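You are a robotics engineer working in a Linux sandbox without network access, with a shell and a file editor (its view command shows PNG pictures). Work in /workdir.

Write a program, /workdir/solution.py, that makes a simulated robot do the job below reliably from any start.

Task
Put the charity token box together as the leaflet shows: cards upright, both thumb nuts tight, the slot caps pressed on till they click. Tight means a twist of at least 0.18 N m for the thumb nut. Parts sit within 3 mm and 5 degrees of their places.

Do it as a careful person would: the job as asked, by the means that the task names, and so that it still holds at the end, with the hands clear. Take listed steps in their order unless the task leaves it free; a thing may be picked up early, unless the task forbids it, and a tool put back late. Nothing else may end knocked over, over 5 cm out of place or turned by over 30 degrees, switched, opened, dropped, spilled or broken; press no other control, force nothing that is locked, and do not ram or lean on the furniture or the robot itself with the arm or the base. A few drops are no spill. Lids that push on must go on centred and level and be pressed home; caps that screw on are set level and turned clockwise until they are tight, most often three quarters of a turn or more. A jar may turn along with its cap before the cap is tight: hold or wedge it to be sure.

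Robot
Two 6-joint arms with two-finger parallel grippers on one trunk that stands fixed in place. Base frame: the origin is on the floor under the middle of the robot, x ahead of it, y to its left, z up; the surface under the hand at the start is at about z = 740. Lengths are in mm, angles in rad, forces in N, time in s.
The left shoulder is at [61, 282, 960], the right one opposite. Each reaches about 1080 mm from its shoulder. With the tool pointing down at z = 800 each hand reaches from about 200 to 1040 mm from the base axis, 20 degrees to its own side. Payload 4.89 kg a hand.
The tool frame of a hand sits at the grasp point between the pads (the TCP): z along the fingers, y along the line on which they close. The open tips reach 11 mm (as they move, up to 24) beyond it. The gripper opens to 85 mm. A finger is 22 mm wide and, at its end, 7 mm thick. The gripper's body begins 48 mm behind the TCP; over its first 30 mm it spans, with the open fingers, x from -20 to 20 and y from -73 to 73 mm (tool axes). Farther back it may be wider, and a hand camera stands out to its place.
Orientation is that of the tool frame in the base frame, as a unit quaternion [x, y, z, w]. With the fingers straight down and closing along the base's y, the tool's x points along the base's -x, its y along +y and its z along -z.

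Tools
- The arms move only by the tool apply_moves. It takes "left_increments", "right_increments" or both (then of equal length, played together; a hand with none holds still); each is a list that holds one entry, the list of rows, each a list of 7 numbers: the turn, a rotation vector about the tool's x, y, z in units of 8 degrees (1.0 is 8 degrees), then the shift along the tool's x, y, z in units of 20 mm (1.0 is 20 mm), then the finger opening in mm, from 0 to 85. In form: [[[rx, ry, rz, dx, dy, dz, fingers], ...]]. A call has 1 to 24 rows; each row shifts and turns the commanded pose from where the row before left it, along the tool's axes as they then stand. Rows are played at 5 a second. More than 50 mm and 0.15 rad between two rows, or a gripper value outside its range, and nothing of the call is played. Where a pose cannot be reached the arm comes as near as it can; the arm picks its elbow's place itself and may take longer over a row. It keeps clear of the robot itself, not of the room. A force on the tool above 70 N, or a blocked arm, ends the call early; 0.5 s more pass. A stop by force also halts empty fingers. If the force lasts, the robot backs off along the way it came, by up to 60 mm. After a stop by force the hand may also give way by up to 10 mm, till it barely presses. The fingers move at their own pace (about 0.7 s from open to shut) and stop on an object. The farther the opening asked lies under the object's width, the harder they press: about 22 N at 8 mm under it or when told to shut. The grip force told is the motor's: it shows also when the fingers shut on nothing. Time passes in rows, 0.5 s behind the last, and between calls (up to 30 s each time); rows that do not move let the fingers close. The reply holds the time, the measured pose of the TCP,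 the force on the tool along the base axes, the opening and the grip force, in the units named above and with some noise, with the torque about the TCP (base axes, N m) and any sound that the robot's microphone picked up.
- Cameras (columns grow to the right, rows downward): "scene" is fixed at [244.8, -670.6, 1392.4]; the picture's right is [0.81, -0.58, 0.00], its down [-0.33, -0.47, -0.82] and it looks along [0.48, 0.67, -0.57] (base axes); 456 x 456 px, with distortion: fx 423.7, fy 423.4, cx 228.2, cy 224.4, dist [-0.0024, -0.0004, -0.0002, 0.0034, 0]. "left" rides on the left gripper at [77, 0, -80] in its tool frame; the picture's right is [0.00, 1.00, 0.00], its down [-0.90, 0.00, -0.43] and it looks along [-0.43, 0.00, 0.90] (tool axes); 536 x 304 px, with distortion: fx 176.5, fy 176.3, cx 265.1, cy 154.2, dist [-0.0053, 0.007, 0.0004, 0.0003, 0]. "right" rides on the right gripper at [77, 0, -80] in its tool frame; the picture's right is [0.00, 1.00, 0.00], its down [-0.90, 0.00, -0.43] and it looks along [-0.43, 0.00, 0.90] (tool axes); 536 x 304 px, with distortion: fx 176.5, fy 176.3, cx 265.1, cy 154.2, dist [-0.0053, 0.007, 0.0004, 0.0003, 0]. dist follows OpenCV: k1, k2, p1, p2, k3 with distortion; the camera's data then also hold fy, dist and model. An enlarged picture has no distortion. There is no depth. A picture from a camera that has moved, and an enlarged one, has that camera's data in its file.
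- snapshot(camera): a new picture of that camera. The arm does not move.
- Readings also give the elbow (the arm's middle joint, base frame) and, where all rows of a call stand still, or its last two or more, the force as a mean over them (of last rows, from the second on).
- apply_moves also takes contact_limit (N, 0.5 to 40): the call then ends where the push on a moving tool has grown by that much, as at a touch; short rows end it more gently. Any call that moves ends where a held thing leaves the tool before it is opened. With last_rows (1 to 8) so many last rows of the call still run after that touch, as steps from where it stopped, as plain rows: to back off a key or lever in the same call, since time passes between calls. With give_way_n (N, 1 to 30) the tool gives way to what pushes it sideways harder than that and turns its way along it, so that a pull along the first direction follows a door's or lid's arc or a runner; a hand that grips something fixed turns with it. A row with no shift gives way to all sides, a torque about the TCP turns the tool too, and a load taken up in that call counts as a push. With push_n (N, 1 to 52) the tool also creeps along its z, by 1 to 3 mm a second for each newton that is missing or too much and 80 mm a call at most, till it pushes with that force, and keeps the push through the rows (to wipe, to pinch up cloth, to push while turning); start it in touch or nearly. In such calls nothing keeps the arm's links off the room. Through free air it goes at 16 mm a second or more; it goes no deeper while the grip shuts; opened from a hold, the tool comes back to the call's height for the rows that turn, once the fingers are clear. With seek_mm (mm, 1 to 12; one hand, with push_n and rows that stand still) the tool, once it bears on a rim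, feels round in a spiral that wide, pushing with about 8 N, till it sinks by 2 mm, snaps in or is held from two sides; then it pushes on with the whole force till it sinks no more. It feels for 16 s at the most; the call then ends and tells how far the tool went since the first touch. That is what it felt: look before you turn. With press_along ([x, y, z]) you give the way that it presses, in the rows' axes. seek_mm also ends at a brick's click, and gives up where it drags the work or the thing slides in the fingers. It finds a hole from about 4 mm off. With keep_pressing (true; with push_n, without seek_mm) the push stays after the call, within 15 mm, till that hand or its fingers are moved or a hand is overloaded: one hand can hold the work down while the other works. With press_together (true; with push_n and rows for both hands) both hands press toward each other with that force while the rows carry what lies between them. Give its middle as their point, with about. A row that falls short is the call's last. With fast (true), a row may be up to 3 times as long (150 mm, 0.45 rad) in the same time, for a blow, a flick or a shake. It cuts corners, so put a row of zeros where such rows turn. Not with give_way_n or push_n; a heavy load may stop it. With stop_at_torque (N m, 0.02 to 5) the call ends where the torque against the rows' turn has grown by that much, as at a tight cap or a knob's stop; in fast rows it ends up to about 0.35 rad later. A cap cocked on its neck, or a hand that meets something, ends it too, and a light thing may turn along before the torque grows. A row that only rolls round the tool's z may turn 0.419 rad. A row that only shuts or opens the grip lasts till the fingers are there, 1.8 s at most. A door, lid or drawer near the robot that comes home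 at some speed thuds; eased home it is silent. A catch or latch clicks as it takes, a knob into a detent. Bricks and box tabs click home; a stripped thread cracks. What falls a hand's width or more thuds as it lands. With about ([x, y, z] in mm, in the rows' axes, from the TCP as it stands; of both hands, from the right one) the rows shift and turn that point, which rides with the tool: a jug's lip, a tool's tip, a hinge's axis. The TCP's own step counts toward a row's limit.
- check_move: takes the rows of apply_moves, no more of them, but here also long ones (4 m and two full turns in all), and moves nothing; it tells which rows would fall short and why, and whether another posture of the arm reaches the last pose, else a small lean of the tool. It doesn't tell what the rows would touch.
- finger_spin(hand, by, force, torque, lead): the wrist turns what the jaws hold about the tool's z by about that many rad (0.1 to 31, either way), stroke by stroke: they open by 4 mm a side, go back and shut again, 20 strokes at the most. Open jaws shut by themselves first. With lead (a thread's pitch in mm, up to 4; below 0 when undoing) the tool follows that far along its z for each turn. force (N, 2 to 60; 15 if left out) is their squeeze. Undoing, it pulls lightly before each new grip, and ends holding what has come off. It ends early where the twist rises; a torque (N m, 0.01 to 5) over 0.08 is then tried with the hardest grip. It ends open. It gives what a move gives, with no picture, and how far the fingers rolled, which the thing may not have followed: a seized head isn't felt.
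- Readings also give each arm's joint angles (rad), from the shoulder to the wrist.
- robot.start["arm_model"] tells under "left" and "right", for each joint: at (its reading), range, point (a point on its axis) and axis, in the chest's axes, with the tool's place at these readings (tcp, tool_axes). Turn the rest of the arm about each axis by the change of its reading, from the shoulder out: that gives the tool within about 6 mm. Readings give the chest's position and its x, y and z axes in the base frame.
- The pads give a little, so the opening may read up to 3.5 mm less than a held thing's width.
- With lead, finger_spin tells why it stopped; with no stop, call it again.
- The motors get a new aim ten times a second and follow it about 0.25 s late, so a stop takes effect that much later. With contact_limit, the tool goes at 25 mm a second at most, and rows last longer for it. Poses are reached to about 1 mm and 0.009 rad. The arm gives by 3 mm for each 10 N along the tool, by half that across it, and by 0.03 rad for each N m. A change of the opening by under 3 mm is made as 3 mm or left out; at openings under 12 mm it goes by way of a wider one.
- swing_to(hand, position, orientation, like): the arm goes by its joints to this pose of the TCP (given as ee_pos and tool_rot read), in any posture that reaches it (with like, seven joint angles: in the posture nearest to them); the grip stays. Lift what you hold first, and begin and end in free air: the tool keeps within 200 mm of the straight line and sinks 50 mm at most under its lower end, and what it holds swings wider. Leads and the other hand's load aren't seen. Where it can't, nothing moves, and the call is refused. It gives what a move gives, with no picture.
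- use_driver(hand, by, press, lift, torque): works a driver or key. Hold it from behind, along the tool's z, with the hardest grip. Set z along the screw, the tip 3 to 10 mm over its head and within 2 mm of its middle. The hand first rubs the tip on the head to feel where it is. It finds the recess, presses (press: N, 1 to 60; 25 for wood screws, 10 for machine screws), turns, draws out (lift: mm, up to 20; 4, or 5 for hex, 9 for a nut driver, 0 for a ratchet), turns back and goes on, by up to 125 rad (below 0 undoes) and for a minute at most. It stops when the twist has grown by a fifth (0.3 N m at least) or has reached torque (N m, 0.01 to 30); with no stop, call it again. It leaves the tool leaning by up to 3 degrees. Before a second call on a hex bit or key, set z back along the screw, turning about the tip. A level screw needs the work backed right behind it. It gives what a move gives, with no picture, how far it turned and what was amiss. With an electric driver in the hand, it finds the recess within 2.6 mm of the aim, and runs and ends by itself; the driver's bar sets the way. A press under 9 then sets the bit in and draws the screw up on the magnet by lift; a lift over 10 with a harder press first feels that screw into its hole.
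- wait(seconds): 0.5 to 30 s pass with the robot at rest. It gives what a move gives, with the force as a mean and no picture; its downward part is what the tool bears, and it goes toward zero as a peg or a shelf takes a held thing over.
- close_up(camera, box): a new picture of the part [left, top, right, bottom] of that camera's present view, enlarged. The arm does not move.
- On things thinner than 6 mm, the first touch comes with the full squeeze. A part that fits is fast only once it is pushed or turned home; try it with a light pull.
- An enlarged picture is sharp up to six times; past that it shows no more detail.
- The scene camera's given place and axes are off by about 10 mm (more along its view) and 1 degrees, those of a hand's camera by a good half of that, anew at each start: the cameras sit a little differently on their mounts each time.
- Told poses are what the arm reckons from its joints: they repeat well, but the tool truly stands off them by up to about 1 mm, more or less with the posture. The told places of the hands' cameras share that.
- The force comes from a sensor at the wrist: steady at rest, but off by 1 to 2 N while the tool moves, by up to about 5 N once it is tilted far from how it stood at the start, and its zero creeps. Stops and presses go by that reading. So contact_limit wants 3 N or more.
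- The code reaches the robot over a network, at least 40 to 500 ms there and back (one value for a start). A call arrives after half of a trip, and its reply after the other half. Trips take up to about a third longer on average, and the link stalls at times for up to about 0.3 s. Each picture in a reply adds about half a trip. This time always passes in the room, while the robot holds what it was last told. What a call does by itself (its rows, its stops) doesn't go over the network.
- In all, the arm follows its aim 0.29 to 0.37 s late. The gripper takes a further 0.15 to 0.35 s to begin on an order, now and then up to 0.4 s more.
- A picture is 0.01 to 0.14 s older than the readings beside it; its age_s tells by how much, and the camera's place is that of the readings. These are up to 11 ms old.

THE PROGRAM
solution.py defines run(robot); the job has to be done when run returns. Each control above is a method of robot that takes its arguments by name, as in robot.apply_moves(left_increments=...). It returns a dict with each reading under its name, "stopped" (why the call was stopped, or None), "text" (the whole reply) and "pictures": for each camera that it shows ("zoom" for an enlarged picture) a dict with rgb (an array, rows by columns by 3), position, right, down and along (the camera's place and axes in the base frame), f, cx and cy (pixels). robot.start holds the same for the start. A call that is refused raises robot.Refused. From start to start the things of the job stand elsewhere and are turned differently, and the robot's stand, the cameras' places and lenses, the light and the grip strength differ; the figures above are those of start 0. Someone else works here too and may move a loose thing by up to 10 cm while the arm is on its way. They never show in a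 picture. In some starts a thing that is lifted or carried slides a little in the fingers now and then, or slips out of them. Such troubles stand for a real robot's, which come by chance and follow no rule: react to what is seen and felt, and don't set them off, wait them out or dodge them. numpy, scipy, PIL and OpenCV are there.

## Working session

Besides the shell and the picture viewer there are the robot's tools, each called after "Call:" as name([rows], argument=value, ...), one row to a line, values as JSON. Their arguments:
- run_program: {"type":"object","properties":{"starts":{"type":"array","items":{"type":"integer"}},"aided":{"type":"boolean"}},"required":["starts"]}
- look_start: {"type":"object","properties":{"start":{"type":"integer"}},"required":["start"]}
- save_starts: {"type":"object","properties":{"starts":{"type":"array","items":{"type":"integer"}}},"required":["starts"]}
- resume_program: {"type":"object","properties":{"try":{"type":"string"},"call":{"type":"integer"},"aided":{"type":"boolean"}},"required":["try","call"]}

Start 0 reads:
time_s: 0.0
left_ee_pos: [649.9, 288.2, 1083.8]
left_tool_rot: [0.0, 1.0, 0.0, 0.0]
left_force: [0.0, 0.0, 0.0]
left_torque: [0.0, 0.0, 0.0]
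left_opening: 85.0
left_grip_force: 0.2
left_joint angles: [-0.003, 0.237, 0.0, 1.454, 1.691, 1.571, -0.003]
left_elbow: [160.1, 412.9, 1372.9]
right_ee_pos: [643.2, -226.2, 1083.0]
right_tool_rot: [0.0, 1.0, 0.0, 0.001]
right_force: [0.0, 0.0, 0.0]
right_torque: [0.0, 0.0, 0.0]
right_opening: 85.0
right_grip_force: 0.0
right_joint angles: [0.101, 0.262, 0.0, 1.426, 1.689, 1.571, 0.101]
right_elbow: [169.0, -402.0, 1370.0]
chest position: [0.2, 0.0, 960.1]
chest axes: [[1.0, 0.0, 0.0], [0.0, 1.0, 0.0], [0.0, 0.0, 1.0]]
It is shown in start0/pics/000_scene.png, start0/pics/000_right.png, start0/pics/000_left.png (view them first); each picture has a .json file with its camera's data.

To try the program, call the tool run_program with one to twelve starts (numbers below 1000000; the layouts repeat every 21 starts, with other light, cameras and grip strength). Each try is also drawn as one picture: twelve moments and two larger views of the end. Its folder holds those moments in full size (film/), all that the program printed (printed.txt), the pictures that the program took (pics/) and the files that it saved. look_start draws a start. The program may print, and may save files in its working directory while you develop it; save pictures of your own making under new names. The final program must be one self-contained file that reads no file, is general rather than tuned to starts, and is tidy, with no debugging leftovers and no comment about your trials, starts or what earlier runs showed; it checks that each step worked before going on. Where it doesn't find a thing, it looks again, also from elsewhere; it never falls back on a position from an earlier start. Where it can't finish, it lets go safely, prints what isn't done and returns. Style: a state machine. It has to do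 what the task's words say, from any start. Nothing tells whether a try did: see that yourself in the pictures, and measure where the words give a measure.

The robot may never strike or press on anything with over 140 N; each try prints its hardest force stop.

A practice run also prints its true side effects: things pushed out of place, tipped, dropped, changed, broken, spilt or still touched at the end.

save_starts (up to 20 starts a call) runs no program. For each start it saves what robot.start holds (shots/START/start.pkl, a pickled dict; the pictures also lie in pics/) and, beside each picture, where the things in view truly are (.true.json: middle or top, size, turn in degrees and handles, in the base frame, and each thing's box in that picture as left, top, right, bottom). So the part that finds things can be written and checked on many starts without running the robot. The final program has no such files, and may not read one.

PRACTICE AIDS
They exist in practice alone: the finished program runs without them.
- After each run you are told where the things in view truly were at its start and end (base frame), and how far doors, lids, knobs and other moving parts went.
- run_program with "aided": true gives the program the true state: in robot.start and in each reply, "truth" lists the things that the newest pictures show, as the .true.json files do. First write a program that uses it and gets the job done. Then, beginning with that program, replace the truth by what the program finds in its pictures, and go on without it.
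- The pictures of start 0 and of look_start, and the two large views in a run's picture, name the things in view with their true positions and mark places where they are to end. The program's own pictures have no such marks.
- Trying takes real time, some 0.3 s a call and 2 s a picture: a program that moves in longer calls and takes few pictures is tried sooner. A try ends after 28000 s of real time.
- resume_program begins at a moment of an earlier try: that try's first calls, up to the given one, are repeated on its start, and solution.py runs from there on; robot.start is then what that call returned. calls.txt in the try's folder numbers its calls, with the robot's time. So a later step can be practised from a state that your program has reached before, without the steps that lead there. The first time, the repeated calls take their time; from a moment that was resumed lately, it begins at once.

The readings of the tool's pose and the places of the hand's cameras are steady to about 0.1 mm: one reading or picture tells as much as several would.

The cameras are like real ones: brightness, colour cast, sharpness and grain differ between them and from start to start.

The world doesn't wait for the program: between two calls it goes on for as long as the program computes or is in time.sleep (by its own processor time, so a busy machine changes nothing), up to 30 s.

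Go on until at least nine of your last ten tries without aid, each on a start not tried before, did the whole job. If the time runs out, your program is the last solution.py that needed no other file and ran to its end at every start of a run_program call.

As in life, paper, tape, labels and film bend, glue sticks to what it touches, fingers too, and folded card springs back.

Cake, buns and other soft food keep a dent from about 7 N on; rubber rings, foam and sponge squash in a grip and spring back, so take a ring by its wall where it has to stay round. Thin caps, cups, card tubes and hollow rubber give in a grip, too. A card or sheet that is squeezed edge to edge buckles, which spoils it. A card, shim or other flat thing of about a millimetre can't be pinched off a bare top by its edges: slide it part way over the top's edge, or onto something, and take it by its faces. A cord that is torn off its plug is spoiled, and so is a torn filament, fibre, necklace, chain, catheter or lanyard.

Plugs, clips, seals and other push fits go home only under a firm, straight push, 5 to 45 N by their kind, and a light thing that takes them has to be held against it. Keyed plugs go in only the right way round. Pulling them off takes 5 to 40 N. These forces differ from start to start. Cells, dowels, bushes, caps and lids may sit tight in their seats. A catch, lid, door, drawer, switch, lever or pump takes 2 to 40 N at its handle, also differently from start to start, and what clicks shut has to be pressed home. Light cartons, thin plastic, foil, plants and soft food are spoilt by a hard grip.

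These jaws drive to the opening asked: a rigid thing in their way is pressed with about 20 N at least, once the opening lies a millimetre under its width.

```bash
cd /workdir; ls -laR . | head -50; cat start0/pics/*.json; nproc; free -g; python3 -V
```

```text
.:
total 16
drwxr-xr-x  4 agent agent 4096 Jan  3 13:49 .
drwxr-xr-x 22 root  root  4096 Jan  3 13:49 ..
drwxr-xr-x  2 agent agent 4096 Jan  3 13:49 pics
drwxr-xr-x  3 agent agent 4096 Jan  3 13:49 start0

./pics:
total 8
drwxr-xr-x 2 agent agent 4096 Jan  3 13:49 .
drwxr-xr-x 4 agent agent 4096 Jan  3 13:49 ..

./start0:
total 12
drwxr-xr-x 3 agent agent 4096 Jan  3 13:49 .
drwxr-xr-x 4 agent agent 4096 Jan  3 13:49 ..
drwxr-xr-x 2 agent agent 4096 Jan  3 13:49 pics

./start0/pics:
total 796
drwxr-xr-x 2 agent agent   4096 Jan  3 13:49 .
drwxr-xr-x 3 agent agent   4096 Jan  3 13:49 ..
-rw-r--r-- 1 agent agent    272 Jan  1  1970 000_left.json
-rw-r--r-- 1 agent agent 219918 Jan  1  1970 000_left.png
-rw-r--r-- 1 agent agent    272 Jan  1  1970 000_right.json
-rw-r--r-- 1 agent agent 239929 Jan  1  1970 000_right.png
-rw-r--r-- 1 agent agent    276 Jan  1  1970 000_scene.json
-rw-r--r-- 1 agent agent 328029 Jan  1  1970 000_scene.png
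{"position": [572.1, 287.8, 1163.1], "right": [0.0003, 1.0, -0.0003], "down": [0.9026, -0.0001, 0.4305], "along": [0.4305, -0.0004, -0.9026], "f": 176.5, "cx": 265.1, "cy": 154.2, "fy": 176.3, "dist": [-0.0053, 0.007, 0.0004, 0.0003, 0], "model": "radial", "age_s": 0.036}{"position": [565.3, -226.2, 1163.2], "right": [-0.0007, 1.0, -0.0002], "down": [0.9021, 0.0007, 0.4315], "along": [0.4315, 0.0002, -0.9021], "f": 176.5, "cx": 265.1, "cy": 154.2, "fy": 176.3, "dist": [-0.0053, 0.007, 0.0004, 0.0003, 0], "model": "radial", "age_s": 0.054}{"position": [244.8, -670.6, 1392.4], "right": [0.8123, -0.5832, 0.0], "down": [-0.3341, -0.4654, -0.8196], "along": [0.478, 0.6658, -0.5729], "f": 423.7, "cx": 228.2, "cy": 224.4, "fy": 423.4, "dist": [-0.0024, -0.0004, -0.0002, 0.0034, 0], "model": "radial", "age_s": 0.042}2
               total        used        free      shared  buff/cache   available
Mem:               3           0           3           0           0           3
Swap:              0           0           0
Python 3.13.15
```

View /workdir/start0/pics/000_scene.png

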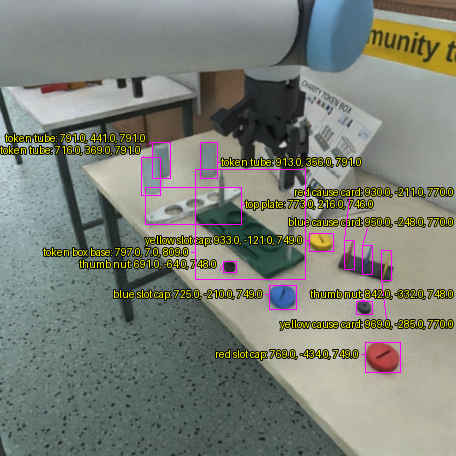

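View /workdir/start0/pics/000_right.png

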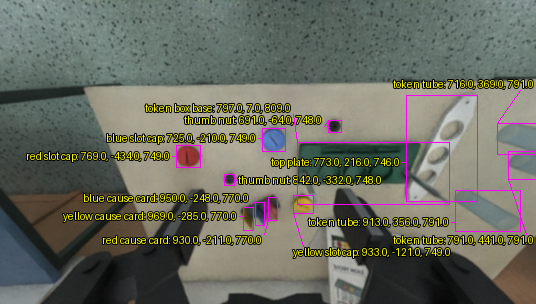

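View /workdir/start0/pics/000_left.png

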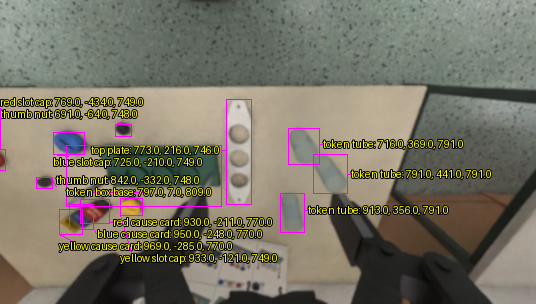

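Call:
save_starts(starts=[0,1,2,3,4,5,6,7,8,9,10,11,12,13,14,15,16,17,18,19])

```text
shots/0: start.pkl, pics/000_scene.true.json, pics/000_right.true.json, pics/000_left.true.json
shots/1: start.pkl, pics/000_scene.true.json, pics/000_right.true.json, pics/000_left.true.json
shots/2: start.pkl, pics/000_scene.true.json, pics/000_right.true.json, pics/000_left.true.json
shots/3: start.pkl, pics/000_scene.true.json, pics/000_right.true.json, pics/000_left.true.json
shots/4: start.pkl, pics/000_scene.true.json, pics/000_right.true.json, pics/000_left.true.json
shots/5: start.pkl, pics/000_scene.true.json, pics/000_right.true.json, pics/000_left.true.json
shots/6: start.pkl, pics/000_scene.true.json, pics/000_right.true.json, pics/000_left.true.json
shots/7: start.pkl, pics/000_scene.true.json, pics/000_right.true.json, pics/000_left.true.json
shots/8: start.pkl, pics/000_scene.true.json, pics/000_right.true.json, pics/000_left.true.json
shots/9: start.pkl, pics/000_scene.true.json, pics/000_right.true.json, pics/000_left.true.json
shots/10: start.pkl, pics/000_scene.true.json, pics/000_right.true.json, pics/000_left.true.json
shots/11: start.pkl, pics/000_scene.true.json, pics/000_right.true.json, pics/000_left.true.json
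shots/12: start.pkl, pics/000_scene.true.json, pics/000_right.true.json, pics/000_left.true.json
shots/13: start.pkl, pics/000_scene.true.json, pics/000_right.true.json, pics/000_left.true.json
shots/14: start.pkl, pics/000_scene.true.json, pics/000_right.true.json, pics/000_left.true.json
shots/15: start.pkl, pics/000_scene.true.json, pics/000_right.true.json, pics/000_left.true.json
shots/16: start.pkl, pics/000_scene.true.json, pics/000_right.true.json, pics/000_left.true.json
shots/17: start.pkl, pics/000_scene.true.json, pics/000_right.true.json, pics/000_left.true.json
shots/18: start.pkl, pics/000_scene.true.json, pics/000_right.true.json, pics/000_left.true.json
shots/19: start.pkl, pics/000_scene.true.json, pics/000_right.true.json, pics/000_left.true.json
```

Call:
look_start(start=1)

```text
time_s: 0.0
left_ee_pos: [598.9, 308.5, 1001.6]
left_tool_rot: [0.0, 1.0, 0.0, 0.0]
left_force: [0.0, 0.0, 0.0]
left_torque: [0.0, 0.0, 0.0]
left_opening: 85.1
left_grip_force: 0.1
left_joint angles: [-0.042, 0.157, 0.0, 1.768, 1.925, 1.571, -0.042]
left_elbow: [127.0, 415.9, 1380.1]
right_ee_pos: [522.5, -203.1, 1037.1]
right_tool_rot: [0.001, 1.0, 0.001, -0.001]
right_force: [0.0, 0.0, 0.0]
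right_torque: [0.0, 0.0, 0.0]
right_opening: 85.1
right_grip_force: 0.1
right_joint angles: [0.173, 0.037, 0.0, 1.806, 1.841, 1.569, 0.173]
right_elbow: [74.0, -409.9, 1385.1]
chest position: [0.3, -0.3, 960.0]
chest axes: [[1.0, 0.0, 0.0], [0.0, 1.0, 0.0], [0.0, 0.0, 1.0]]
pictures: runs/002_start1/pics/000_scene.png, runs/002_start1/pics/000_right.png, runs/002_start1/pics/000_left.png
```

```bash
cd /workdir; ls -R shots/0 runs; cat shots/0/pics/000_scene.true.json; echo; python3 -c "
import pickle
d=pickle.load(open('shots/0/start.pkl','rb'))
for k,v in d.items():
    if k=='pictures':
        for c,p in v.items(): print(c,{a:(b.shape if hasattr(b,'shape') and b.ndim>1 else b) for a,b in p.items()})
    else: print(k,repr(v))
"; pip list 2>/dev/null
```

```text
runs:
002_start1

runs/002_start1:
pics

runs/002_start1/pics:
000_left.json
000_left.png
000_right.json
000_right.png
000_scene.json
000_scene.png

shots/0:
pics
start.pkl

shots/0/pics:
000_left.json
000_left.png
000_left.true.json
000_right.json
000_right.png
000_right.true.json
000_scene.json
000_scene.png
000_scene.true.json
{"time_s": 0.0, "things": [{"name": "token tube", "centre": [716.0, 369.0, 791.0], "size": [50.0, 50.0, 103.0], "yaw": 16.0, "tilt": 0, "foot_top_z": [740.0, 843.0], "box": [141, 157, 160, 195]}, {"name": "token tube", "centre": [913.0, 356.0, 791.0], "size": [50.0, 50.0, 103.0], "yaw": -124.0, "tilt": 0, "foot_top_z": [740.0, 843.0], "box": [200, 142, 217, 178]}, {"name": "token tube", "centre": [791.0, 441.0, 791.0], "size": [50.0, 50.0, 103.0], "yaw": -11.0, "tilt": 0, "foot_top_z": [740.0, 843.0], "box": [152, 142, 170, 178]}, {"name": "top plate", "centre": [773.0, 216.0, 746.0], "size": [298.0, 61.0, 12.0], "yaw": -3.0, "tilt": 0, "foot_top_z": [740.0, 752.0], "box": [145, 187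, 241, 224]}, {"name": "blue cause card", "centre": [950.0, -248.0, 770.0], "size": [50.0, 4.0, 50.0], "yaw": 28.0, "tilt": 0, "foot_top_z": [745.0, 795.0], "box": [362, 245, 372, 274]}, {"name": "yellow cause card", "centre": [969.0, -285.0, 770.0], "size": [50.0, 4.0, 50.0], "yaw": 28.0, "tilt": 0, "foot_top_z": [745.0, 795.0], "box": [381, 250, 391, 280]}, {"name": "red cause card", "centre": [930.0, -211.0, 770.0], "size": [50.0, 4.0, 50.0], "yaw": 28.0, "tilt": 0, "foot_top_z": [745.0, 795.0], "box": [344, 240, 354, 269]}, {"name": "thumb nut", "centre": [842.0, -332.0, 748.0], "size": [28.0, 27.0, 17.0], "yaw": -1.0, "tilt": 0, "foot_top_z": [740.0, 757.0], "box": [356, 301, 372, 314]}, {"name": "thumb nut", "centre": [691.0, -64.0, 748.0], "size": [28.0, 27.0, 17.0], "yaw": -151.0, "tilt": 0, "foot_top_z": [740.0, 757.0], "box": [223, 261, 236, 272]}, {"name": "blue slot cap", "centre": [725.0, -210.0, 749.0], "size": [57.0, 57.0, 19.0], "yaw": 37.0, "tilt": 0, "foot_top_z": [740.0, 759.0], "box": [269, 285, 296, 309]}, {"name": "yellow slot cap", "centre": [933.0, -121.0, 749.0], "size": [57.0, 57.0, 19.0], "yaw": 63.0, "tilt": 0, "foot_top_z": [740.0, 759.0], "box": [309, 233, 333, 251]}, {"name": "red slot cap", "centre": [769.0, -434.0, 749.0], "size": [57.0, 57.0, 19.0], "yaw": -8.0, "tilt": 0, "foot_top_z": [740.0, 759.0], "box": [365, 342, 400, 372]}, {"name": "token box base", "centre": [797.0, 7.0, 809.0], "size": [300.0, 120.0, 139.0], "yaw": -90.0, "tilt": 0, "foot_top_z": [740.0, 879.0], "box": [195, 169, 305, 279]}]}
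stopped None
text 'time_s: 0.0\nleft_ee_pos: [649.9, 288.2, 1083.8]\nleft_tool_rot: [0.0, 1.0, 0.0, 0.0]\nleft_force: [0.0, 0.0, 0.0]\nleft_torque: [0.0, 0.0, 0.0]\nleft_opening: 85.0\nleft_grip_force: 0.2\nleft_joint angles: [-0.003, 0.237, 0.0, 1.454, 1.691, 1.571, -0.003]\nleft_elbow: [160.1, 412.9, 1372.9]\nright_ee_pos: [643.2, -226.2, 1083.0]\nright_tool_rot: [0.0, 1.0, 0.0, 0.001]\nright_force: [0.0, 0.0, 0.0]\nright_torque: [0.0, 0.0, 0.0]\nright_opening: 85.0\nright_grip_force: 0.0\nright_joint angles: [0.101, 0.262, 0.0, 1.426, 1.689, 1.571, 0.101]\nright_elbow: [169.0, -402.0, 1370.0]\nchest position: [0.2, 0.0, 960.1]\nchest axes: [[1.0, 0.0, 0.0], [0.0, 1.0, 0.0], [0.0, 0.0, 1.0]]'
time_s 0.0
left_ee_pos [649.9, 288.2, 1083.8]
left_tool_rot [0.0, 1.0, 0.0, 0.0]
left_force [0.0, 0.0, 0.0]
left_torque [0.0, 0.0, 0.0]
left_opening 85.0
left_grip_force 0.2
left_joint angles [-0.003, 0.237, 0.0, 1.454, 1.691, 1.571, -0.003]
left_elbow [160.1, 412.9, 1372.9]
right_ee_pos [643.2, -226.2, 1083.0]
right_tool_rot [0.0, 1.0, 0.0, 0.001]
right_force [0.0, 0.0, 0.0]
right_torque [0.0, 0.0, 0.0]
right_opening 85.0
right_grip_force 0.0
right_joint angles [0.101, 0.262, 0.0, 1.426, 1.689, 1.571, 0.101]
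right_elbow [169.0, -402.0, 1370.0]
chest position [0.2, 0.0, 960.1]
chest axes [[1.0, 0.0, 0.0], [0.0, 1.0, 0.0], [0.0, 0.0, 1.0]]
scene {'position': array([ 244.8, -670.6, 1392.4]), 'right': array([ 0.8123, -0.5832,  0.    ]), 'down': array([-0.3341, -0.4654, -0.8196]), 'along': array([ 0.478 ,  0.6658, -0.5729]), 'f': 423.7, 'cx': 228.2, 'cy': 224.4, 'fy': 423.4, 'dist': array([-0.0024, -0.0004, -0.0002,  0.0034,  0.    ]), 'model': 'radial', 'age_s': 0.042, 'rgb': (456, 456, 3)}
right {'position': array([ 565.3, -226.2, 1163.2]), 'right': array([-7.e-04,  1.e+00, -2.e-04]), 'down': array([9.021e-01, 7.000e-04, 4.315e-01]), 'along': array([ 4.315e-01,  2.000e-04, -9.021e-01]), 'f': 176.5, 'cx': 265.1, 'cy': 154.2, 'fy': 176.3, 'dist': array([-0.0053,  0.007 ,  0.0004,  0.0003,  0.    ]), 'model': 'radial', 'age_s': 0.054, 'rgb': (304, 536, 3)}
left {'position': array([ 572.1,  287.8, 1163.1]), 'right': array([ 3.e-04,  1.e+00, -3.e-04]), 'down': array([ 9.026e-01, -1.000e-04,  4.305e-01]), 'along': array([ 4.305e-01, -4.000e-04, -9.026e-01]), 'f': 176.5, 'cx': 265.1, 'cy': 154.2, 'fy': 176.3, 'dist': array([-0.0053,  0.007 ,  0.0004,  0.0003,  0.    ]), 'model': 'radial', 'age_s': 0.036, 'rgb': (304, 536, 3)}
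arm_model {'left': {'at': [-0.00349, 0.23771, 0.0, 1.45403, 1.69192, 1.5708, -0.00384], 'range': [[-2.96706, 2.96706], [-1.65806, 1.95477], [0.0, 0.0], [0.03491, 2.86234], [-1.15192, 4.76475], [-2.96706, 2.96706], [-3.05433, 3.05433]], 'point': [[60.0, 420.0, 0.0], [60.5, 282.0, 0.0], [60.5, 282.0, 0.0], [160.1, 413.3, 413.1], [549.2, 414.7, 365.8], [549.7, 287.7, 365.8], [649.7, 288.0, 265.8]], 'axis': [[0.0, 0.0, -1.0], [-0.0035, 1.0, 0.0], [0.0, 0.0, 0.0], [-0.0035, 1.0, 0.0], [0.0035, -1.0, 0.0], [1.0, 0.0035, 0.0002], [-0.0002, 0.0, 1.0]], 'slides': [False, False, False, False, False, False, False], 'tcp': [649.7, 288.0, 123.8], 'tool_axes': [[-1.0, 0.0003, -0.0002], [0.0003, 1.0, 0.0], [0.0002, 0.0, -1.0]]}, 'right': {'at': [0.10123, 0.26215, 0.0, 1.42524, 1.68878, 1.57097, 0.10053], 'range': [[-2.96706, 2.96706], [-1.65806, 1.95477], [0.0, 0.0], [0.03491, 2.86234], [-1.15192, 4.76475], [-2.96706, 2.96706], [-3.05433, 3.05433]], 'point': [[60.0, -420.0, 0.0], [46.1, -282.7, 0.0], [46.1, -282.7, 0.0], [168.9, -401.9, 410.5], [556.2, -362.6, 364.9], [543.4, -236.2, 364.9], [643.0, -226.1, 265.0]], 'axis': [[0.0, 0.0, 1.0], [-0.101, 0.9949, 0.0], [0.0, 0.0, 0.0], [-0.101, 0.9949, 0.0], [0.101, -0.9949, 0.0], [-0.9949, -0.101, -0.0014], [0.0014, 0.0, -1.0]], 'slides': [False, False, False, False, False, False, False], 'tcp': [643.2, -226.1, 123.0], 'tool_axes': [[-1.0, -0.0006, -0.0014], [-0.0006, 1.0, 0.0], [0.0014, 0.0, -1.0]]}}
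```

View /workdir/runs/002_start1/pics/000_scene.png

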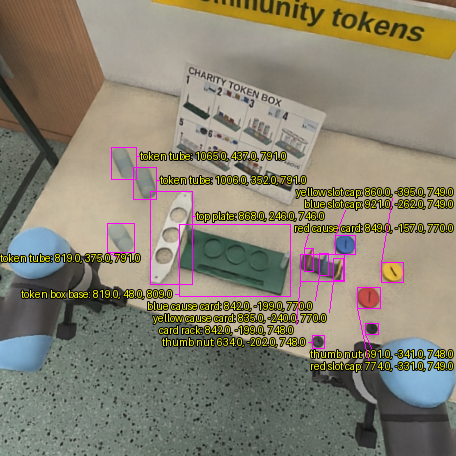

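```bash
cd /workdir; mkdir -p dev view; cat > dev/tab.py <<'E'
import pickle,json,glob,numpy as np
from PIL import Image
for s in range(20):
    d=pickle.load(open(f'shots/{s}/start.pkl','rb'))
    th={}
    for c in ['scene','left','right']:
        for t in json.load(open(f'shots/{s}/pics/000_{c}.true.json'))['things']:
            th[(t['name'],tuple(t['centre']))]=t
    print('== start',s,'L',d['left_ee_pos'],'R',d['right_ee_pos'],'scene',d['pictures']['scene']['position'],d['pictures']['scene']['f'],d['pictures']['left']['f'],d['pictures']['left']['rgb'].shape)
    for k in sorted(th):
        t=th[k]; print('   ',t['name'],t['centre'],t['size'],t['yaw'])
ims=[Image.fromarray(pickle.load(open(f'shots/{s}/start.pkl','rb'))['pictures']['scene']['rgb']) for s in range(20)]
for p in range(2):
    M=Image.new('RGB',(456*4,456*3))
    for i,im in enumerate(ims[p*12:p*12+12]): M.paste(im,(i%4*456,i//4*456))
    M.save(f'view/scenes{p}.png')
E
python3 dev/tab.py > dev/tab.txt; head -64 dev/tab.txt; grep -E "==|base" dev/tab.txt
```

```text
== start 0 L [649.9, 288.2, 1083.8] R [643.2, -226.2, 1083.0] scene [ 244.8 -670.6 1392.4] 423.7 176.5 (304, 536, 3)
    blue cause card [950.0, -248.0, 770.0] [50.0, 4.0, 50.0] 28.0
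    blue slot cap [725.0, -210.0, 749.0] [57.0, 57.0, 19.0] 37.0
    red cause card [930.0, -211.0, 770.0] [50.0, 4.0, 50.0] 28.0
    red slot cap [769.0, -434.0, 749.0] [57.0, 57.0, 19.0] -8.0
    thumb nut [691.0, -64.0, 748.0] [28.0, 27.0, 17.0] -151.0
    thumb nut [842.0, -332.0, 748.0] [28.0, 27.0, 17.0] -1.0
    token box base [797.0, 7.0, 809.0] [300.0, 120.0, 139.0] -90.0
    token tube [716.0, 369.0, 791.0] [50.0, 50.0, 103.0] 16.0
    token tube [791.0, 441.0, 791.0] [50.0, 50.0, 103.0] -11.0
    token tube [913.0, 356.0, 791.0] [50.0, 50.0, 103.0] -124.0
    top plate [773.0, 216.0, 746.0] [298.0, 61.0, 12.0] -3.0
    yellow cause card [969.0, -285.0, 770.0] [50.0, 4.0, 50.0] 28.0
    yellow slot cap [933.0, -121.0, 749.0] [57.0, 57.0, 19.0] 63.0
== start 1 L [598.9, 308.5, 1001.6] R [522.5, -203.1, 1037.1] scene [ 455.5   13.3 1794.7] 383.6 176.5 (304, 536, 3)
    blue cause card [842.0, -199.0, 770.0] [50.0, 4.0, 50.0] -10.0
    blue slot cap [921.0, -262.0, 749.0] [57.0, 57.0, 19.0] 177.0
    card rack [842.0, -199.0, 748.0] [116.0, 40.0, 16.0] -100.0
    red cause card [849.0, -157.0, 770.0] [50.0, 4.0, 50.0] -10.0
    red slot cap [774.0, -331.0, 749.0] [57.0, 57.0, 19.0] -4.0
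    thumb nut [634.0, -202.0, 748.0] [28.0, 27.0, 17.0] -136.0
    thumb nut [691.0, -341.0, 748.0] [28.0, 27.0, 17.0] 69.0
    token box base [819.0, 48.0, 809.0] [300.0, 120.0, 139.0] -97.0
    token tube [819.0, 375.0, 791.0] [50.0, 50.0, 103.0] -89.0
    token tube [1006.0, 352.0, 791.0] [50.0, 50.0, 103.0] -36.0
    token tube [1065.0, 437.0, 791.0] [50.0, 50.0, 103.0] 173.0
    top plate [868.0, 246.0, 746.0] [298.0, 61.0, 12.0] -5.0
    yellow cause card [835.0, -240.0, 770.0] [50.0, 4.0, 50.0] -10.0
    yellow slot cap [860.0, -395.0, 749.0] [57.0, 57.0, 19.0] 32.0
== start 2 L [506.8, 239.4, 1066.2] R [532.4, -175.5, 989.6] scene [ 423.9 1226.2 2269.8] 621.6 176.5 (304, 536, 3)
    blue cause card [917.0, -129.0, 770.0] [50.0, 4.0, 50.0] -21.0
    blue slot cap [909.0, -310.0, 749.0] [57.0, 57.0, 19.0] -87.0
    red cause card [932.0, -90.0, 770.0] [50.0, 4.0, 50.0] -21.0
    red slot cap [808.0, -130.0, 749.0] [57.0, 57.0, 19.0] -61.0
    thumb nut [703.0, -212.0, 748.0] [28.0, 27.0, 17.0] -129.0
    thumb nut [935.0, -10.0, 748.0] [28.0, 27.0, 17.0] 66.0
    token box base [797.0, 115.0, 809.0] [300.0, 120.0, 139.0] -84.0
    token tube [639.0, 517.0, 791.0] [50.0, 50.0, 103.0] 78.0
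    token tube [800.0, 422.0, 791.0] [50.0, 50.0, 103.0] 47.0
    token tube [857.0, 510.0, 791.0] [50.0, 50.0, 103.0] -78.0
    top plate [754.0, 312.0, 746.0] [298.0, 61.0, 12.0] 7.0
    yellow cause card [901.0, -169.0, 770.0] [50.0, 4.0, 50.0] -21.0
    yellow slot cap [684.0, 75.0, 749.0] [57.0, 57.0, 19.0] -80.0
== start 3 L [617.0, 335.9, 1029.8] R [506.6, -239.5, 1051.5] scene [ 475.7  213.4 2142.3] 621.6 176.5 (304, 536, 3)
    blue cause card [846.0, -315.0, 770.0] [50.0, 4.0, 50.0] -35.0
    blue slot cap [954.0, -113.0, 749.0] [57.0, 57.0, 19.0] 103.0
    red cause card [870.0, -281.0, 770.0] [50.0, 4.0, 50.0] -35.0
    red slot cap [721.0, -346.0, 749.0] [57.0, 57.0, 19.0] -177.0
    thumb nut [640.0, -390.0, 748.0] [28.0, 27.0, 17.0] -16.0
    thumb nut [700.0, -215.0, 748.0] [28.0, 27.0, 17.0] -179.0
    token tube [761.0, 257.0, 791.0] [50.0, 50.0, 103.0] -92.0
    token tube [790.0, 352.0, 791.0] [50.0, 50.0, 103.0] 73.0
    token tube [931.0, 276.0, 791.0] [50.0, 50.0, 103.0] 36.0
    top plate [803.0, 171.0, 746.0] [298.0, 61.0, 12.0] 0.0
    yellow cause card [822.0, -350.0, 770.0] [50.0, 4.0, 50.0] -35.0
    yellow slot cap [696.0, -130.0, 749.0] [57.0, 57.0, 19.0] 78.0
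== start 4 L [543.2, 139.1, 1035.2] R [652.3, -344.3, 1046.2] scene [ 567.6 -173.3 1813.4] 454.5 176.5 (304, 536, 3)
    blue cause card [912.0, -317.0, 770.0] [50.0, 4.0, 50.0] -7.0
    blue slot cap [815.0, -324.0, 749.0] [57.0, 57.0, 19.0] -75.0
    card rack [912.0, -317.0, 748.0] [116.0, 40.0, 16.0] -97.0
    red cause card [917.0, -275.0, 770.0] [50.0, 4.0, 50.0] -7.0
    red slot cap [821.0, -431.0, 749.0] [57.0, 57.0, 19.0] 7.0
    thumb nut [668.0, -41.0, 748.0] [28.0, 27.0, 17.0] -98.0
    thumb nut [911.0, -476.0, 748.0] [28.0, 27.0, 17.0] -30.0
== start 0 L [649.9, 288.2, 1083.8] R [643.2, -226.2, 1083.0] scene [ 244.8 -670.6 1392.4] 423.7 176.5 (304, 536, 3)
    token box base [797.0, 7.0, 809.0] [300.0, 120.0, 139.0] -90.0
== start 1 L [598.9, 308.5, 1001.6] R [522.5, -203.1, 1037.1] scene [ 455.5   13.3 1794.7] 383.6 176.5 (304, 536, 3)
    token box base [819.0, 48.0, 809.0] [300.0, 120.0, 139.0] -97.0
== start 2 L [506.8, 239.4, 1066.2] R [532.4, -175.5, 989.6] scene [ 423.9 1226.2 2269.8] 621.6 176.5 (304, 536, 3)
    token box base [797.0, 115.0, 809.0] [300.0, 120.0, 139.0] -84.0
== start 3 L [617.0, 335.9, 1029.8] R [506.6, -239.5, 1051.5] scene [ 475.7  213.4 2142.3] 621.6 176.5 (304, 536, 3)
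== start 4 L [543.2, 139.1, 1035.2] R [652.3, -344.3, 1046.2] scene [ 567.6 -173.3 1813.4] 454.5 176.5 (304, 536, 3)
    token box base [790.0, -33.0, 809.0] [300.0, 120.0, 139.0] -89.0
== start 5 L [693.4, 401.8, 1043.6] R [548.2, -117.5, 993.2] scene [ 613.2  290.4 1861.5] 380.4 176.5 (304, 536, 3)
    token box base [831.0, 208.0, 809.0] [300.0, 120.0, 139.0] -85.0
== start 6 L [662.7, 269.7, 1016.3] R [638.4, -188.7, 1077.1] scene [ 605.1  383.7 1778.4] 441.7 176.5 (304, 536, 3)
    token box base [793.0, 44.0, 809.0] [300.0, 120.0, 139.0] -92.0
== start 7 L [576.0, 180.4, 1033.4] R [584.8, -356.0, 1065.2] scene [ 571.2 -296.9 1858.1] 450.3 176.5 (304, 536, 3)
== start 8 L [613.9, 313.0, 1000.1] R [581.3, -219.3, 995.1] scene [ 458.7   94.5 2158. ] 603.7 176.5 (304, 536, 3)
    token box base [856.0, 95.0, 809.0] [300.0, 120.0, 139.0] -93.0
== start 9 L [600.4, 278.8, 1013.7] R [539.6, -271.9, 1018.9] scene [ 663.  -122.6 1849.7] 392.8 176.5 (304, 536, 3)
== start 10 L [599.2, 461.7, 1060.1] R [584.8, -133.5, 1087.5] scene [ 662.3 -326.7 1667.7] 478.1 176.5 (304, 536, 3)
== start 11 L [601.0, 356.5, 1024.9] R [622.4, -309.5, 1005.7] scene [ 592.5 -202.8 1868.9] 389.4 176.5 (304, 536, 3)
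== start 12 L [651.7, 284.8, 991.0] R [566.4, -286.3, 1062.4] scene [ 576.5 -126.8 1878.8] 364.2 176.5 (304, 536, 3)
    token box base [789.0, -15.0, 809.0] [300.0, 120.0, 139.0] -97.0
== start 13 L [646.8, 417.5, 1046.2] R [536.6, -161.7, 1062.1] scene [ 452.2  233.9 1783.3] 445.6 176.5 (304, 536, 3)
== start 14 L [627.9, 286.3, 1062.6] R [607.2, -156.8, 1020.1] scene [ 643.2  138.  1843.5] 354.4 176.5 (304, 536, 3)
    token box base [794.0, 54.0, 809.0] [300.0, 120.0, 139.0] -96.0
== start 15 L [397.1, 605.7, 1037.5] R [546.4, -301.8, 1004.9] scene [ 633.2  -45.8 2025.6] 420.0 176.5 (304, 536, 3)
== start 16 L [640.7, 222.1, 1017.6] R [560.8, -238.7, 1050.1] scene [ 629.2 -285.1 1801.7] 404.9 176.5 (304, 536, 3)
    token box base [786.0, 11.0, 809.0] [300.0, 120.0, 139.0] -87.0
== start 17 L [663.4, 285.4, 1041.1] R [633.5, -325.7, 1064.3] scene [ 428.   -43.4 1722.8] 484.3 176.5 (304, 536, 3)
    token box base [826.0, 18.0, 809.0] [300.0, 120.0, 139.0] -95.0
== start 18 L [515.3, 220.0, 1074.8] R [713.0, -311.3, 987.5] scene [ 583.5  280.2 1809.4] 346.0 176.5 (304, 536, 3)
    token box base [821.0, -27.0, 809.0] [300.0, 120.0, 139.0] -89.0
== start 19 L [622.5, 275.2, 987.1] R [525.0, -197.7, 1017.8] scene [ 513.9  449.5 2120.2] 621.6 176.5 (304, 536, 3)
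    token box base [820.0, 59.0, 809.0] [300.0, 120.0, 139.0] -96.0
```

View /workdir/view/scenes0.png

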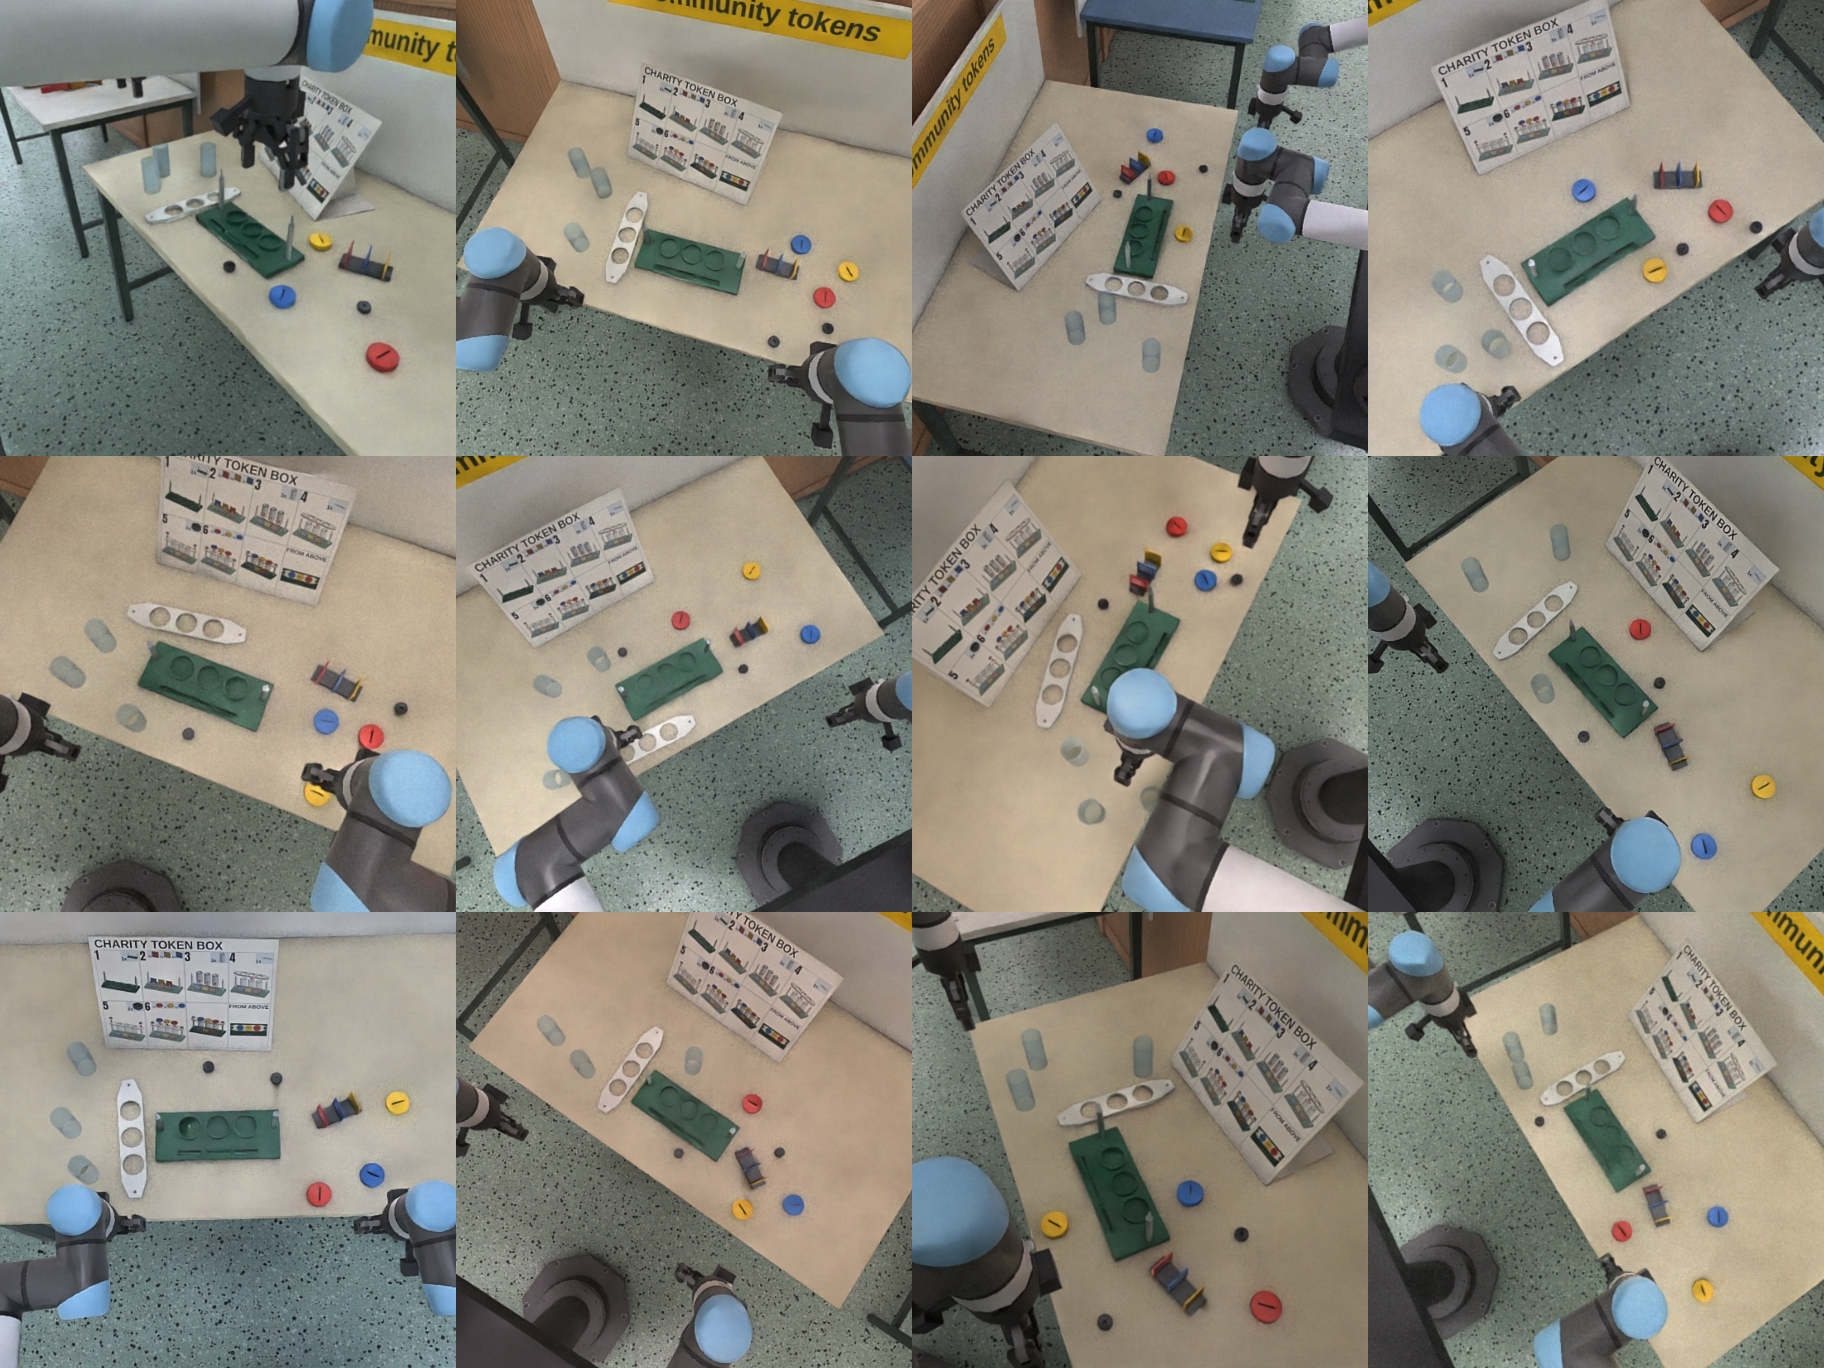

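```bash
cd /workdir; cat > solution.py <<'E'
import numpy as np, json, pickle
def run(robot):
    print(json.dumps(robot.start.get('truth'),default=str)[:6000])
    print([k for k in robot.start])
    r=robot.close_up(camera='scene',box=[85,20,285,145]); print(r['text']); print({k:(v.shape if k=='rgb' else v) for k,v in r['pictures']['zoom'].items()})
    for b in ([88,25,188,85],[183,25,283,85],[95,80,195,140],[183,80,283,140],[150,185,290,260]):
        r=robot.close_up(camera='scene',box=b); print(r['text']); print({k:(v.shape if k=='rgb' else v) for k,v in r['pictures']['zoom'].items()})
    r=robot.apply_moves(left_increments=[[[0,0,0,0,0,0,85]]]); print(r['text'], r['pictures'].keys())
    print(dir(robot))
E
```

```text
(no output)
```

Call:
run_program(starts=[8], aided=true)

```text
start 8: the program ran to its end; ended at 2 s after 7 calls; force stops 0; side effects: none; picture: runs/003_start8/film.png
truly, at the start (base frame, mm): token tube middle [783.0, 412.0, 791.0], turned -104.0 degrees; token tube middle [1061.0, 414.0, 791.0], turned 2.0 degrees; token tube middle [901.0, 452.0, 791.0], turned 162.0 degrees; top plate middle [866.0, 304.0, 746.0], turned 1.0 degrees; blue cause card middle [892.0, -199.0, 770.0], turned 18.0 degrees; yellow cause card middle [905.0, -239.0, 770.0], turned 18.0 degrees; red cause card middle [879.0, -159.0, 770.0], turned 18.0 degrees; thumb nut middle [991.0, -61.0, 748.0], turned -173.0 degrees; thumb nut middle [1034.0, 106.0, 748.0], turned 162.0 degrees; blue slot cap middle [730.0, -264.0, 749.0], turned 59.0 degrees; yellow slot cap middle [904.0, -349.0, 749.0], turned 103.0 degrees; red slot cap middle [693.0, -133.0, 749.0], turned 170.0 degrees; card rack middle [892.0, -199.0, 748.0], turned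 -72.0 degrees; token box base middle [856.0, 95.0, 809.0], turned -93.0 degrees
truly, at the end (base frame, mm): token tube middle [783.0, 412.0, 791.0], turned -104.0 degrees; token tube middle [1061.0, 414.0, 791.0], turned 2.0 degrees; token tube middle [901.0, 452.0, 791.0], turned 162.0 degrees; top plate middle [866.0, 304.0, 746.0], turned 1.0 degrees; blue cause card middle [892.0, -199.0, 770.0], turned 18.0 degrees; yellow cause card middle [905.0, -239.0, 770.0], turned 18.0 degrees; red cause card middle [879.0, -159.0, 770.0], turned 18.0 degrees; thumb nut middle [991.0, -61.0, 748.0], turned -173.0 degrees; thumb nut middle [1034.0, 106.0, 748.0], turned 162.0 degrees; blue slot cap middle [730.0, -264.0, 749.0], turned 59.0 degrees; yellow slot cap middle [904.0, -349.0, 749.0], turned 103.0 degrees; red slot cap middle [693.0, -133.0, 749.0], turned 170.0 degrees; card rack middle [892.0, -199.0, 748.0], turned -72.0 degrees; token box base middle [856.0, 95.0, 809.0], turned -93.0 degrees
x and cy of its own
{'position': array([ 458.7,   94.5, 2158. ]), 'right': array([-0.0638, -0.998 ,  0.    ]), 'down': array([-0.9642,  0.0616, -0.2578]), 'along': array([ 0.2573, -0.0164, -0.9662]), 'f': 2748.4, 'cx': 206.9, 'cy': 1000.0, 'age_s': 0.102, 'rgb': (456, 456, 3)}
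4.54 times; it has an f, cx and cy of its own
{'position': array([ 458.7,   94.5, 2158. ]), 'right': array([-0.0638, -0.998 ,  0.    ]), 'down': array([-0.9642,  0.0616, -0.2578]), 'along': array([ 0.2573, -0.0164, -0.9662]), 'f': 2741.6, 'cx': 606.8, 'cy': 748.4, 'age_s': 0.079, 'rgb': (456, 456, 3)}
4.56 times; it has an f, cx and cy of its own
{'position': array([ 458.7,   94.5, 2158. ]), 'right': array([-0.0638, -0.998 ,  0.    ]), 'down': array([-0.9642,  0.0616, -0.2578]), 'along': array([ 0.2573, -0.0164, -0.9662]), 'f': 2752.9, 'cx': 206.5, 'cy': 750.2, 'age_s': 0.065, 'rgb': (456, 456, 3)}
3.26 times; it has an f, cx and cy of its own
{'position': array([ 458.7,   94.5, 2158. ]), 'right': array([-0.0638, -0.998 ,  0.    ]), 'down': array([-0.9642,  0.0616, -0.2578]), 'along': array([ 0.2573, -0.0164, -0.9662]), 'f': 1966.2, 'cx': 254.9, 'cy': 234.0, 'age_s': 0.052, 'rgb': (456, 456, 3)}
time_s: 1.8
left_ee_pos: [613.9, 313.0, 1000.1]
left_tool_rot: [0.0, 1.0, -0.001, 0.0]
left_force: [0.0, -0.1, 0.1]
left_mean force: [0.02, -0.06, 0.01]
left_torque: [0.02, 0.01, 0.0]
left_opening: 85.2
left_grip_force: 0.0
left_joint angles: [-0.051, 0.19, 0.0, 1.733, 1.923, 1.569, -0.049]
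left_elbow: [140.0, 417.0, 1377.0]
right_ee_pos: [581.3, -219.3, 995.1]
right_tool_rot: [0.0, 1.0, 0.0, 0.0]
right_force: [-0.1, -0.1, 0.0]
right_mean force: [-0.03, 0.01, -0.01]
right_torque: [0.02, -0.02, 0.0]
right_opening: 85.2
right_grip_force: 0.0
right_joint angles: [0.126, 0.182, 0.0, 1.758, 1.939, 1.571, 0.126]
right_elbow: [135.0, -403.0, 1378.1]
left joints allow a turn about the tool's z of: [2.967, -2.967]
chest position: [-0.1, 0.0, 960.0]
chest axes: [[1.0, 0.0, 0.0], [0.0, 1.0, 0.0], [0.0, 0.0, 1.0]] dict_keys([])
['Refused', '__class__', '__copy__', '__deepcopy__', '__delattr__', '__dict__', '__dir__', '__doc__', '__eq__', '__firstlineno__', '__format__', '__ge__', '__getattr__', '__getattribute__', '__getstate__', '__gt__', '__hash__', '__init__', '__init_subclass__', '__le__', '__lt__', '__module__', '__ne__', '__new__', '__reduce__', '__reduce_ex__', '__repr__', '__setattr__', '__sizeof__', '__static_attributes__', '__str__', '__subclasshook__', '__weakref__', '_answer', '_n', 'start']
```

```bash
cd /workdir; ls -R runs/003_start8; cat runs/003_start8/calls.txt; head -c 1500 runs/003_start8/printed.txt; cat > dev/mont.py <<'E'
import sys
from PIL import Image, ImageDraw
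def mont(files,out,cols=3,scale=1.0):
    ims=[Image.open(f).convert('RGB') for f in files]
    ims=[im.resize((int(im.width*scale),int(im.height*scale)),Image.LANCZOS) for im in ims]
    w=max(i.width for i in ims);h=max(i.height for i in ims)
    M=Image.new('RGB',(w*cols,h*((len(ims)+cols-1)//cols)))
    for i,im in enumerate(ims):
        ImageDraw.Draw(im).text((3,3),files[i].split('/')[-1],fill=(255,0,255))
        M.paste(im,(i%cols*w,i//cols*h))
    M.save(out)
if __name__=='__main__':
    mont(sys.argv[4:],sys.argv[1],int(sys.argv[2]),float(sys.argv[3]))
E
python3 dev/mont.py view/a.png 3 1.3 runs/003_start8/pics/00[1-6]*.png
```

```text
runs/003_start8:
calls.txt
film
film.png
pics
printed.txt
solution.py

runs/003_start8/film:
00_0s.png
01_0s.png
02_0s.png
03_0s.png
04_0s.png
05_0s.png
06_2s.png
07_2s.png
08_2s.png
09_2s.png
10_2s.png
11_2s.png

runs/003_start8/pics:
000_left.json
000_left.png
000_right.json
000_right.png
000_scene.json
000_scene.png
001_zoom.json
001_zoom.png
002_zoom.json
002_zoom.png
003_zoom.json
003_zoom.png
004_zoom.json
004_zoom.png
005_zoom.json
005_zoom.png
006_zoom.json
006_zoom.png
1 0.3 s close_up
2 0.4 s close_up
3 0.5 s close_up
4 0.6 s close_up
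5 0.7 s close_up
6 0.9 s close_up
7 1.8 s apply_moves
[{"name": "token tube", "centre": [783.0, 412.0, 791.0], "size": [50.0, 50.0, 103.0], "yaw": -104.0, "tilt": 0, "foot_top_z": [740.0, 843.0]}, {"name": "token tube", "centre": [1061.0, 414.0, 791.0], "size": [50.0, 50.0, 103.0], "yaw": 2.0, "tilt": 0, "foot_top_z": [740.0, 843.0]}, {"name": "token tube", "centre": [901.0, 452.0, 791.0], "size": [50.0, 50.0, 103.0], "yaw": 162.0, "tilt": 0, "foot_top_z": [740.0, 843.0]}, {"name": "top plate", "centre": [866.0, 304.0, 746.0], "size": [298.0, 61.0, 12.0], "yaw": 1.0, "tilt": 0, "foot_top_z": [740.0, 752.0]}, {"name": "blue cause card", "centre": [892.0, -199.0, 770.0], "size": [50.0, 4.0, 50.0], "yaw": 18.0, "tilt": 0, "foot_top_z": [745.0, 795.0]}, {"name": "yellow cause card", "centre": [905.0, -239.0, 770.0], "size": [50.0, 4.0, 50.0], "yaw": 18.0, "tilt": 0, "foot_top_z": [745.0, 795.0]}, {"name": "red cause card", "centre": [879.0, -159.0, 770.0], "size": [50.0, 4.0, 50.0], "yaw": 18.0, "tilt": 0, "foot_top_z": [745.0, 795.0]}, {"name": "thumb nut", "centre": [991.0, -61.0, 748.0], "size": [28.0, 27.0, 17.0], "yaw": -173.0, "tilt": 0, "foot_top_z": [740.0, 757.0]}, {"name": "thumb nut", "centre": [1034.0, 106.0, 748.0], "size": [28.0, 27.0, 17.0], "yaw": 162.0, "tilt": 0, "foot_top_z": [740.0, 757.0]}, {"name": "blue slot cap", "centre": [730.0, -264.0, 749.0], "size": [57.0, 57.0, 19.0], "yaw": 59.0, "tilt": 0, "foot_top_z": [740.0, 759.0]}, {"name": "yellow slot cap", "centre": [904.0, -349.0, 749.0], "size": [57.0, 57.0,
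```

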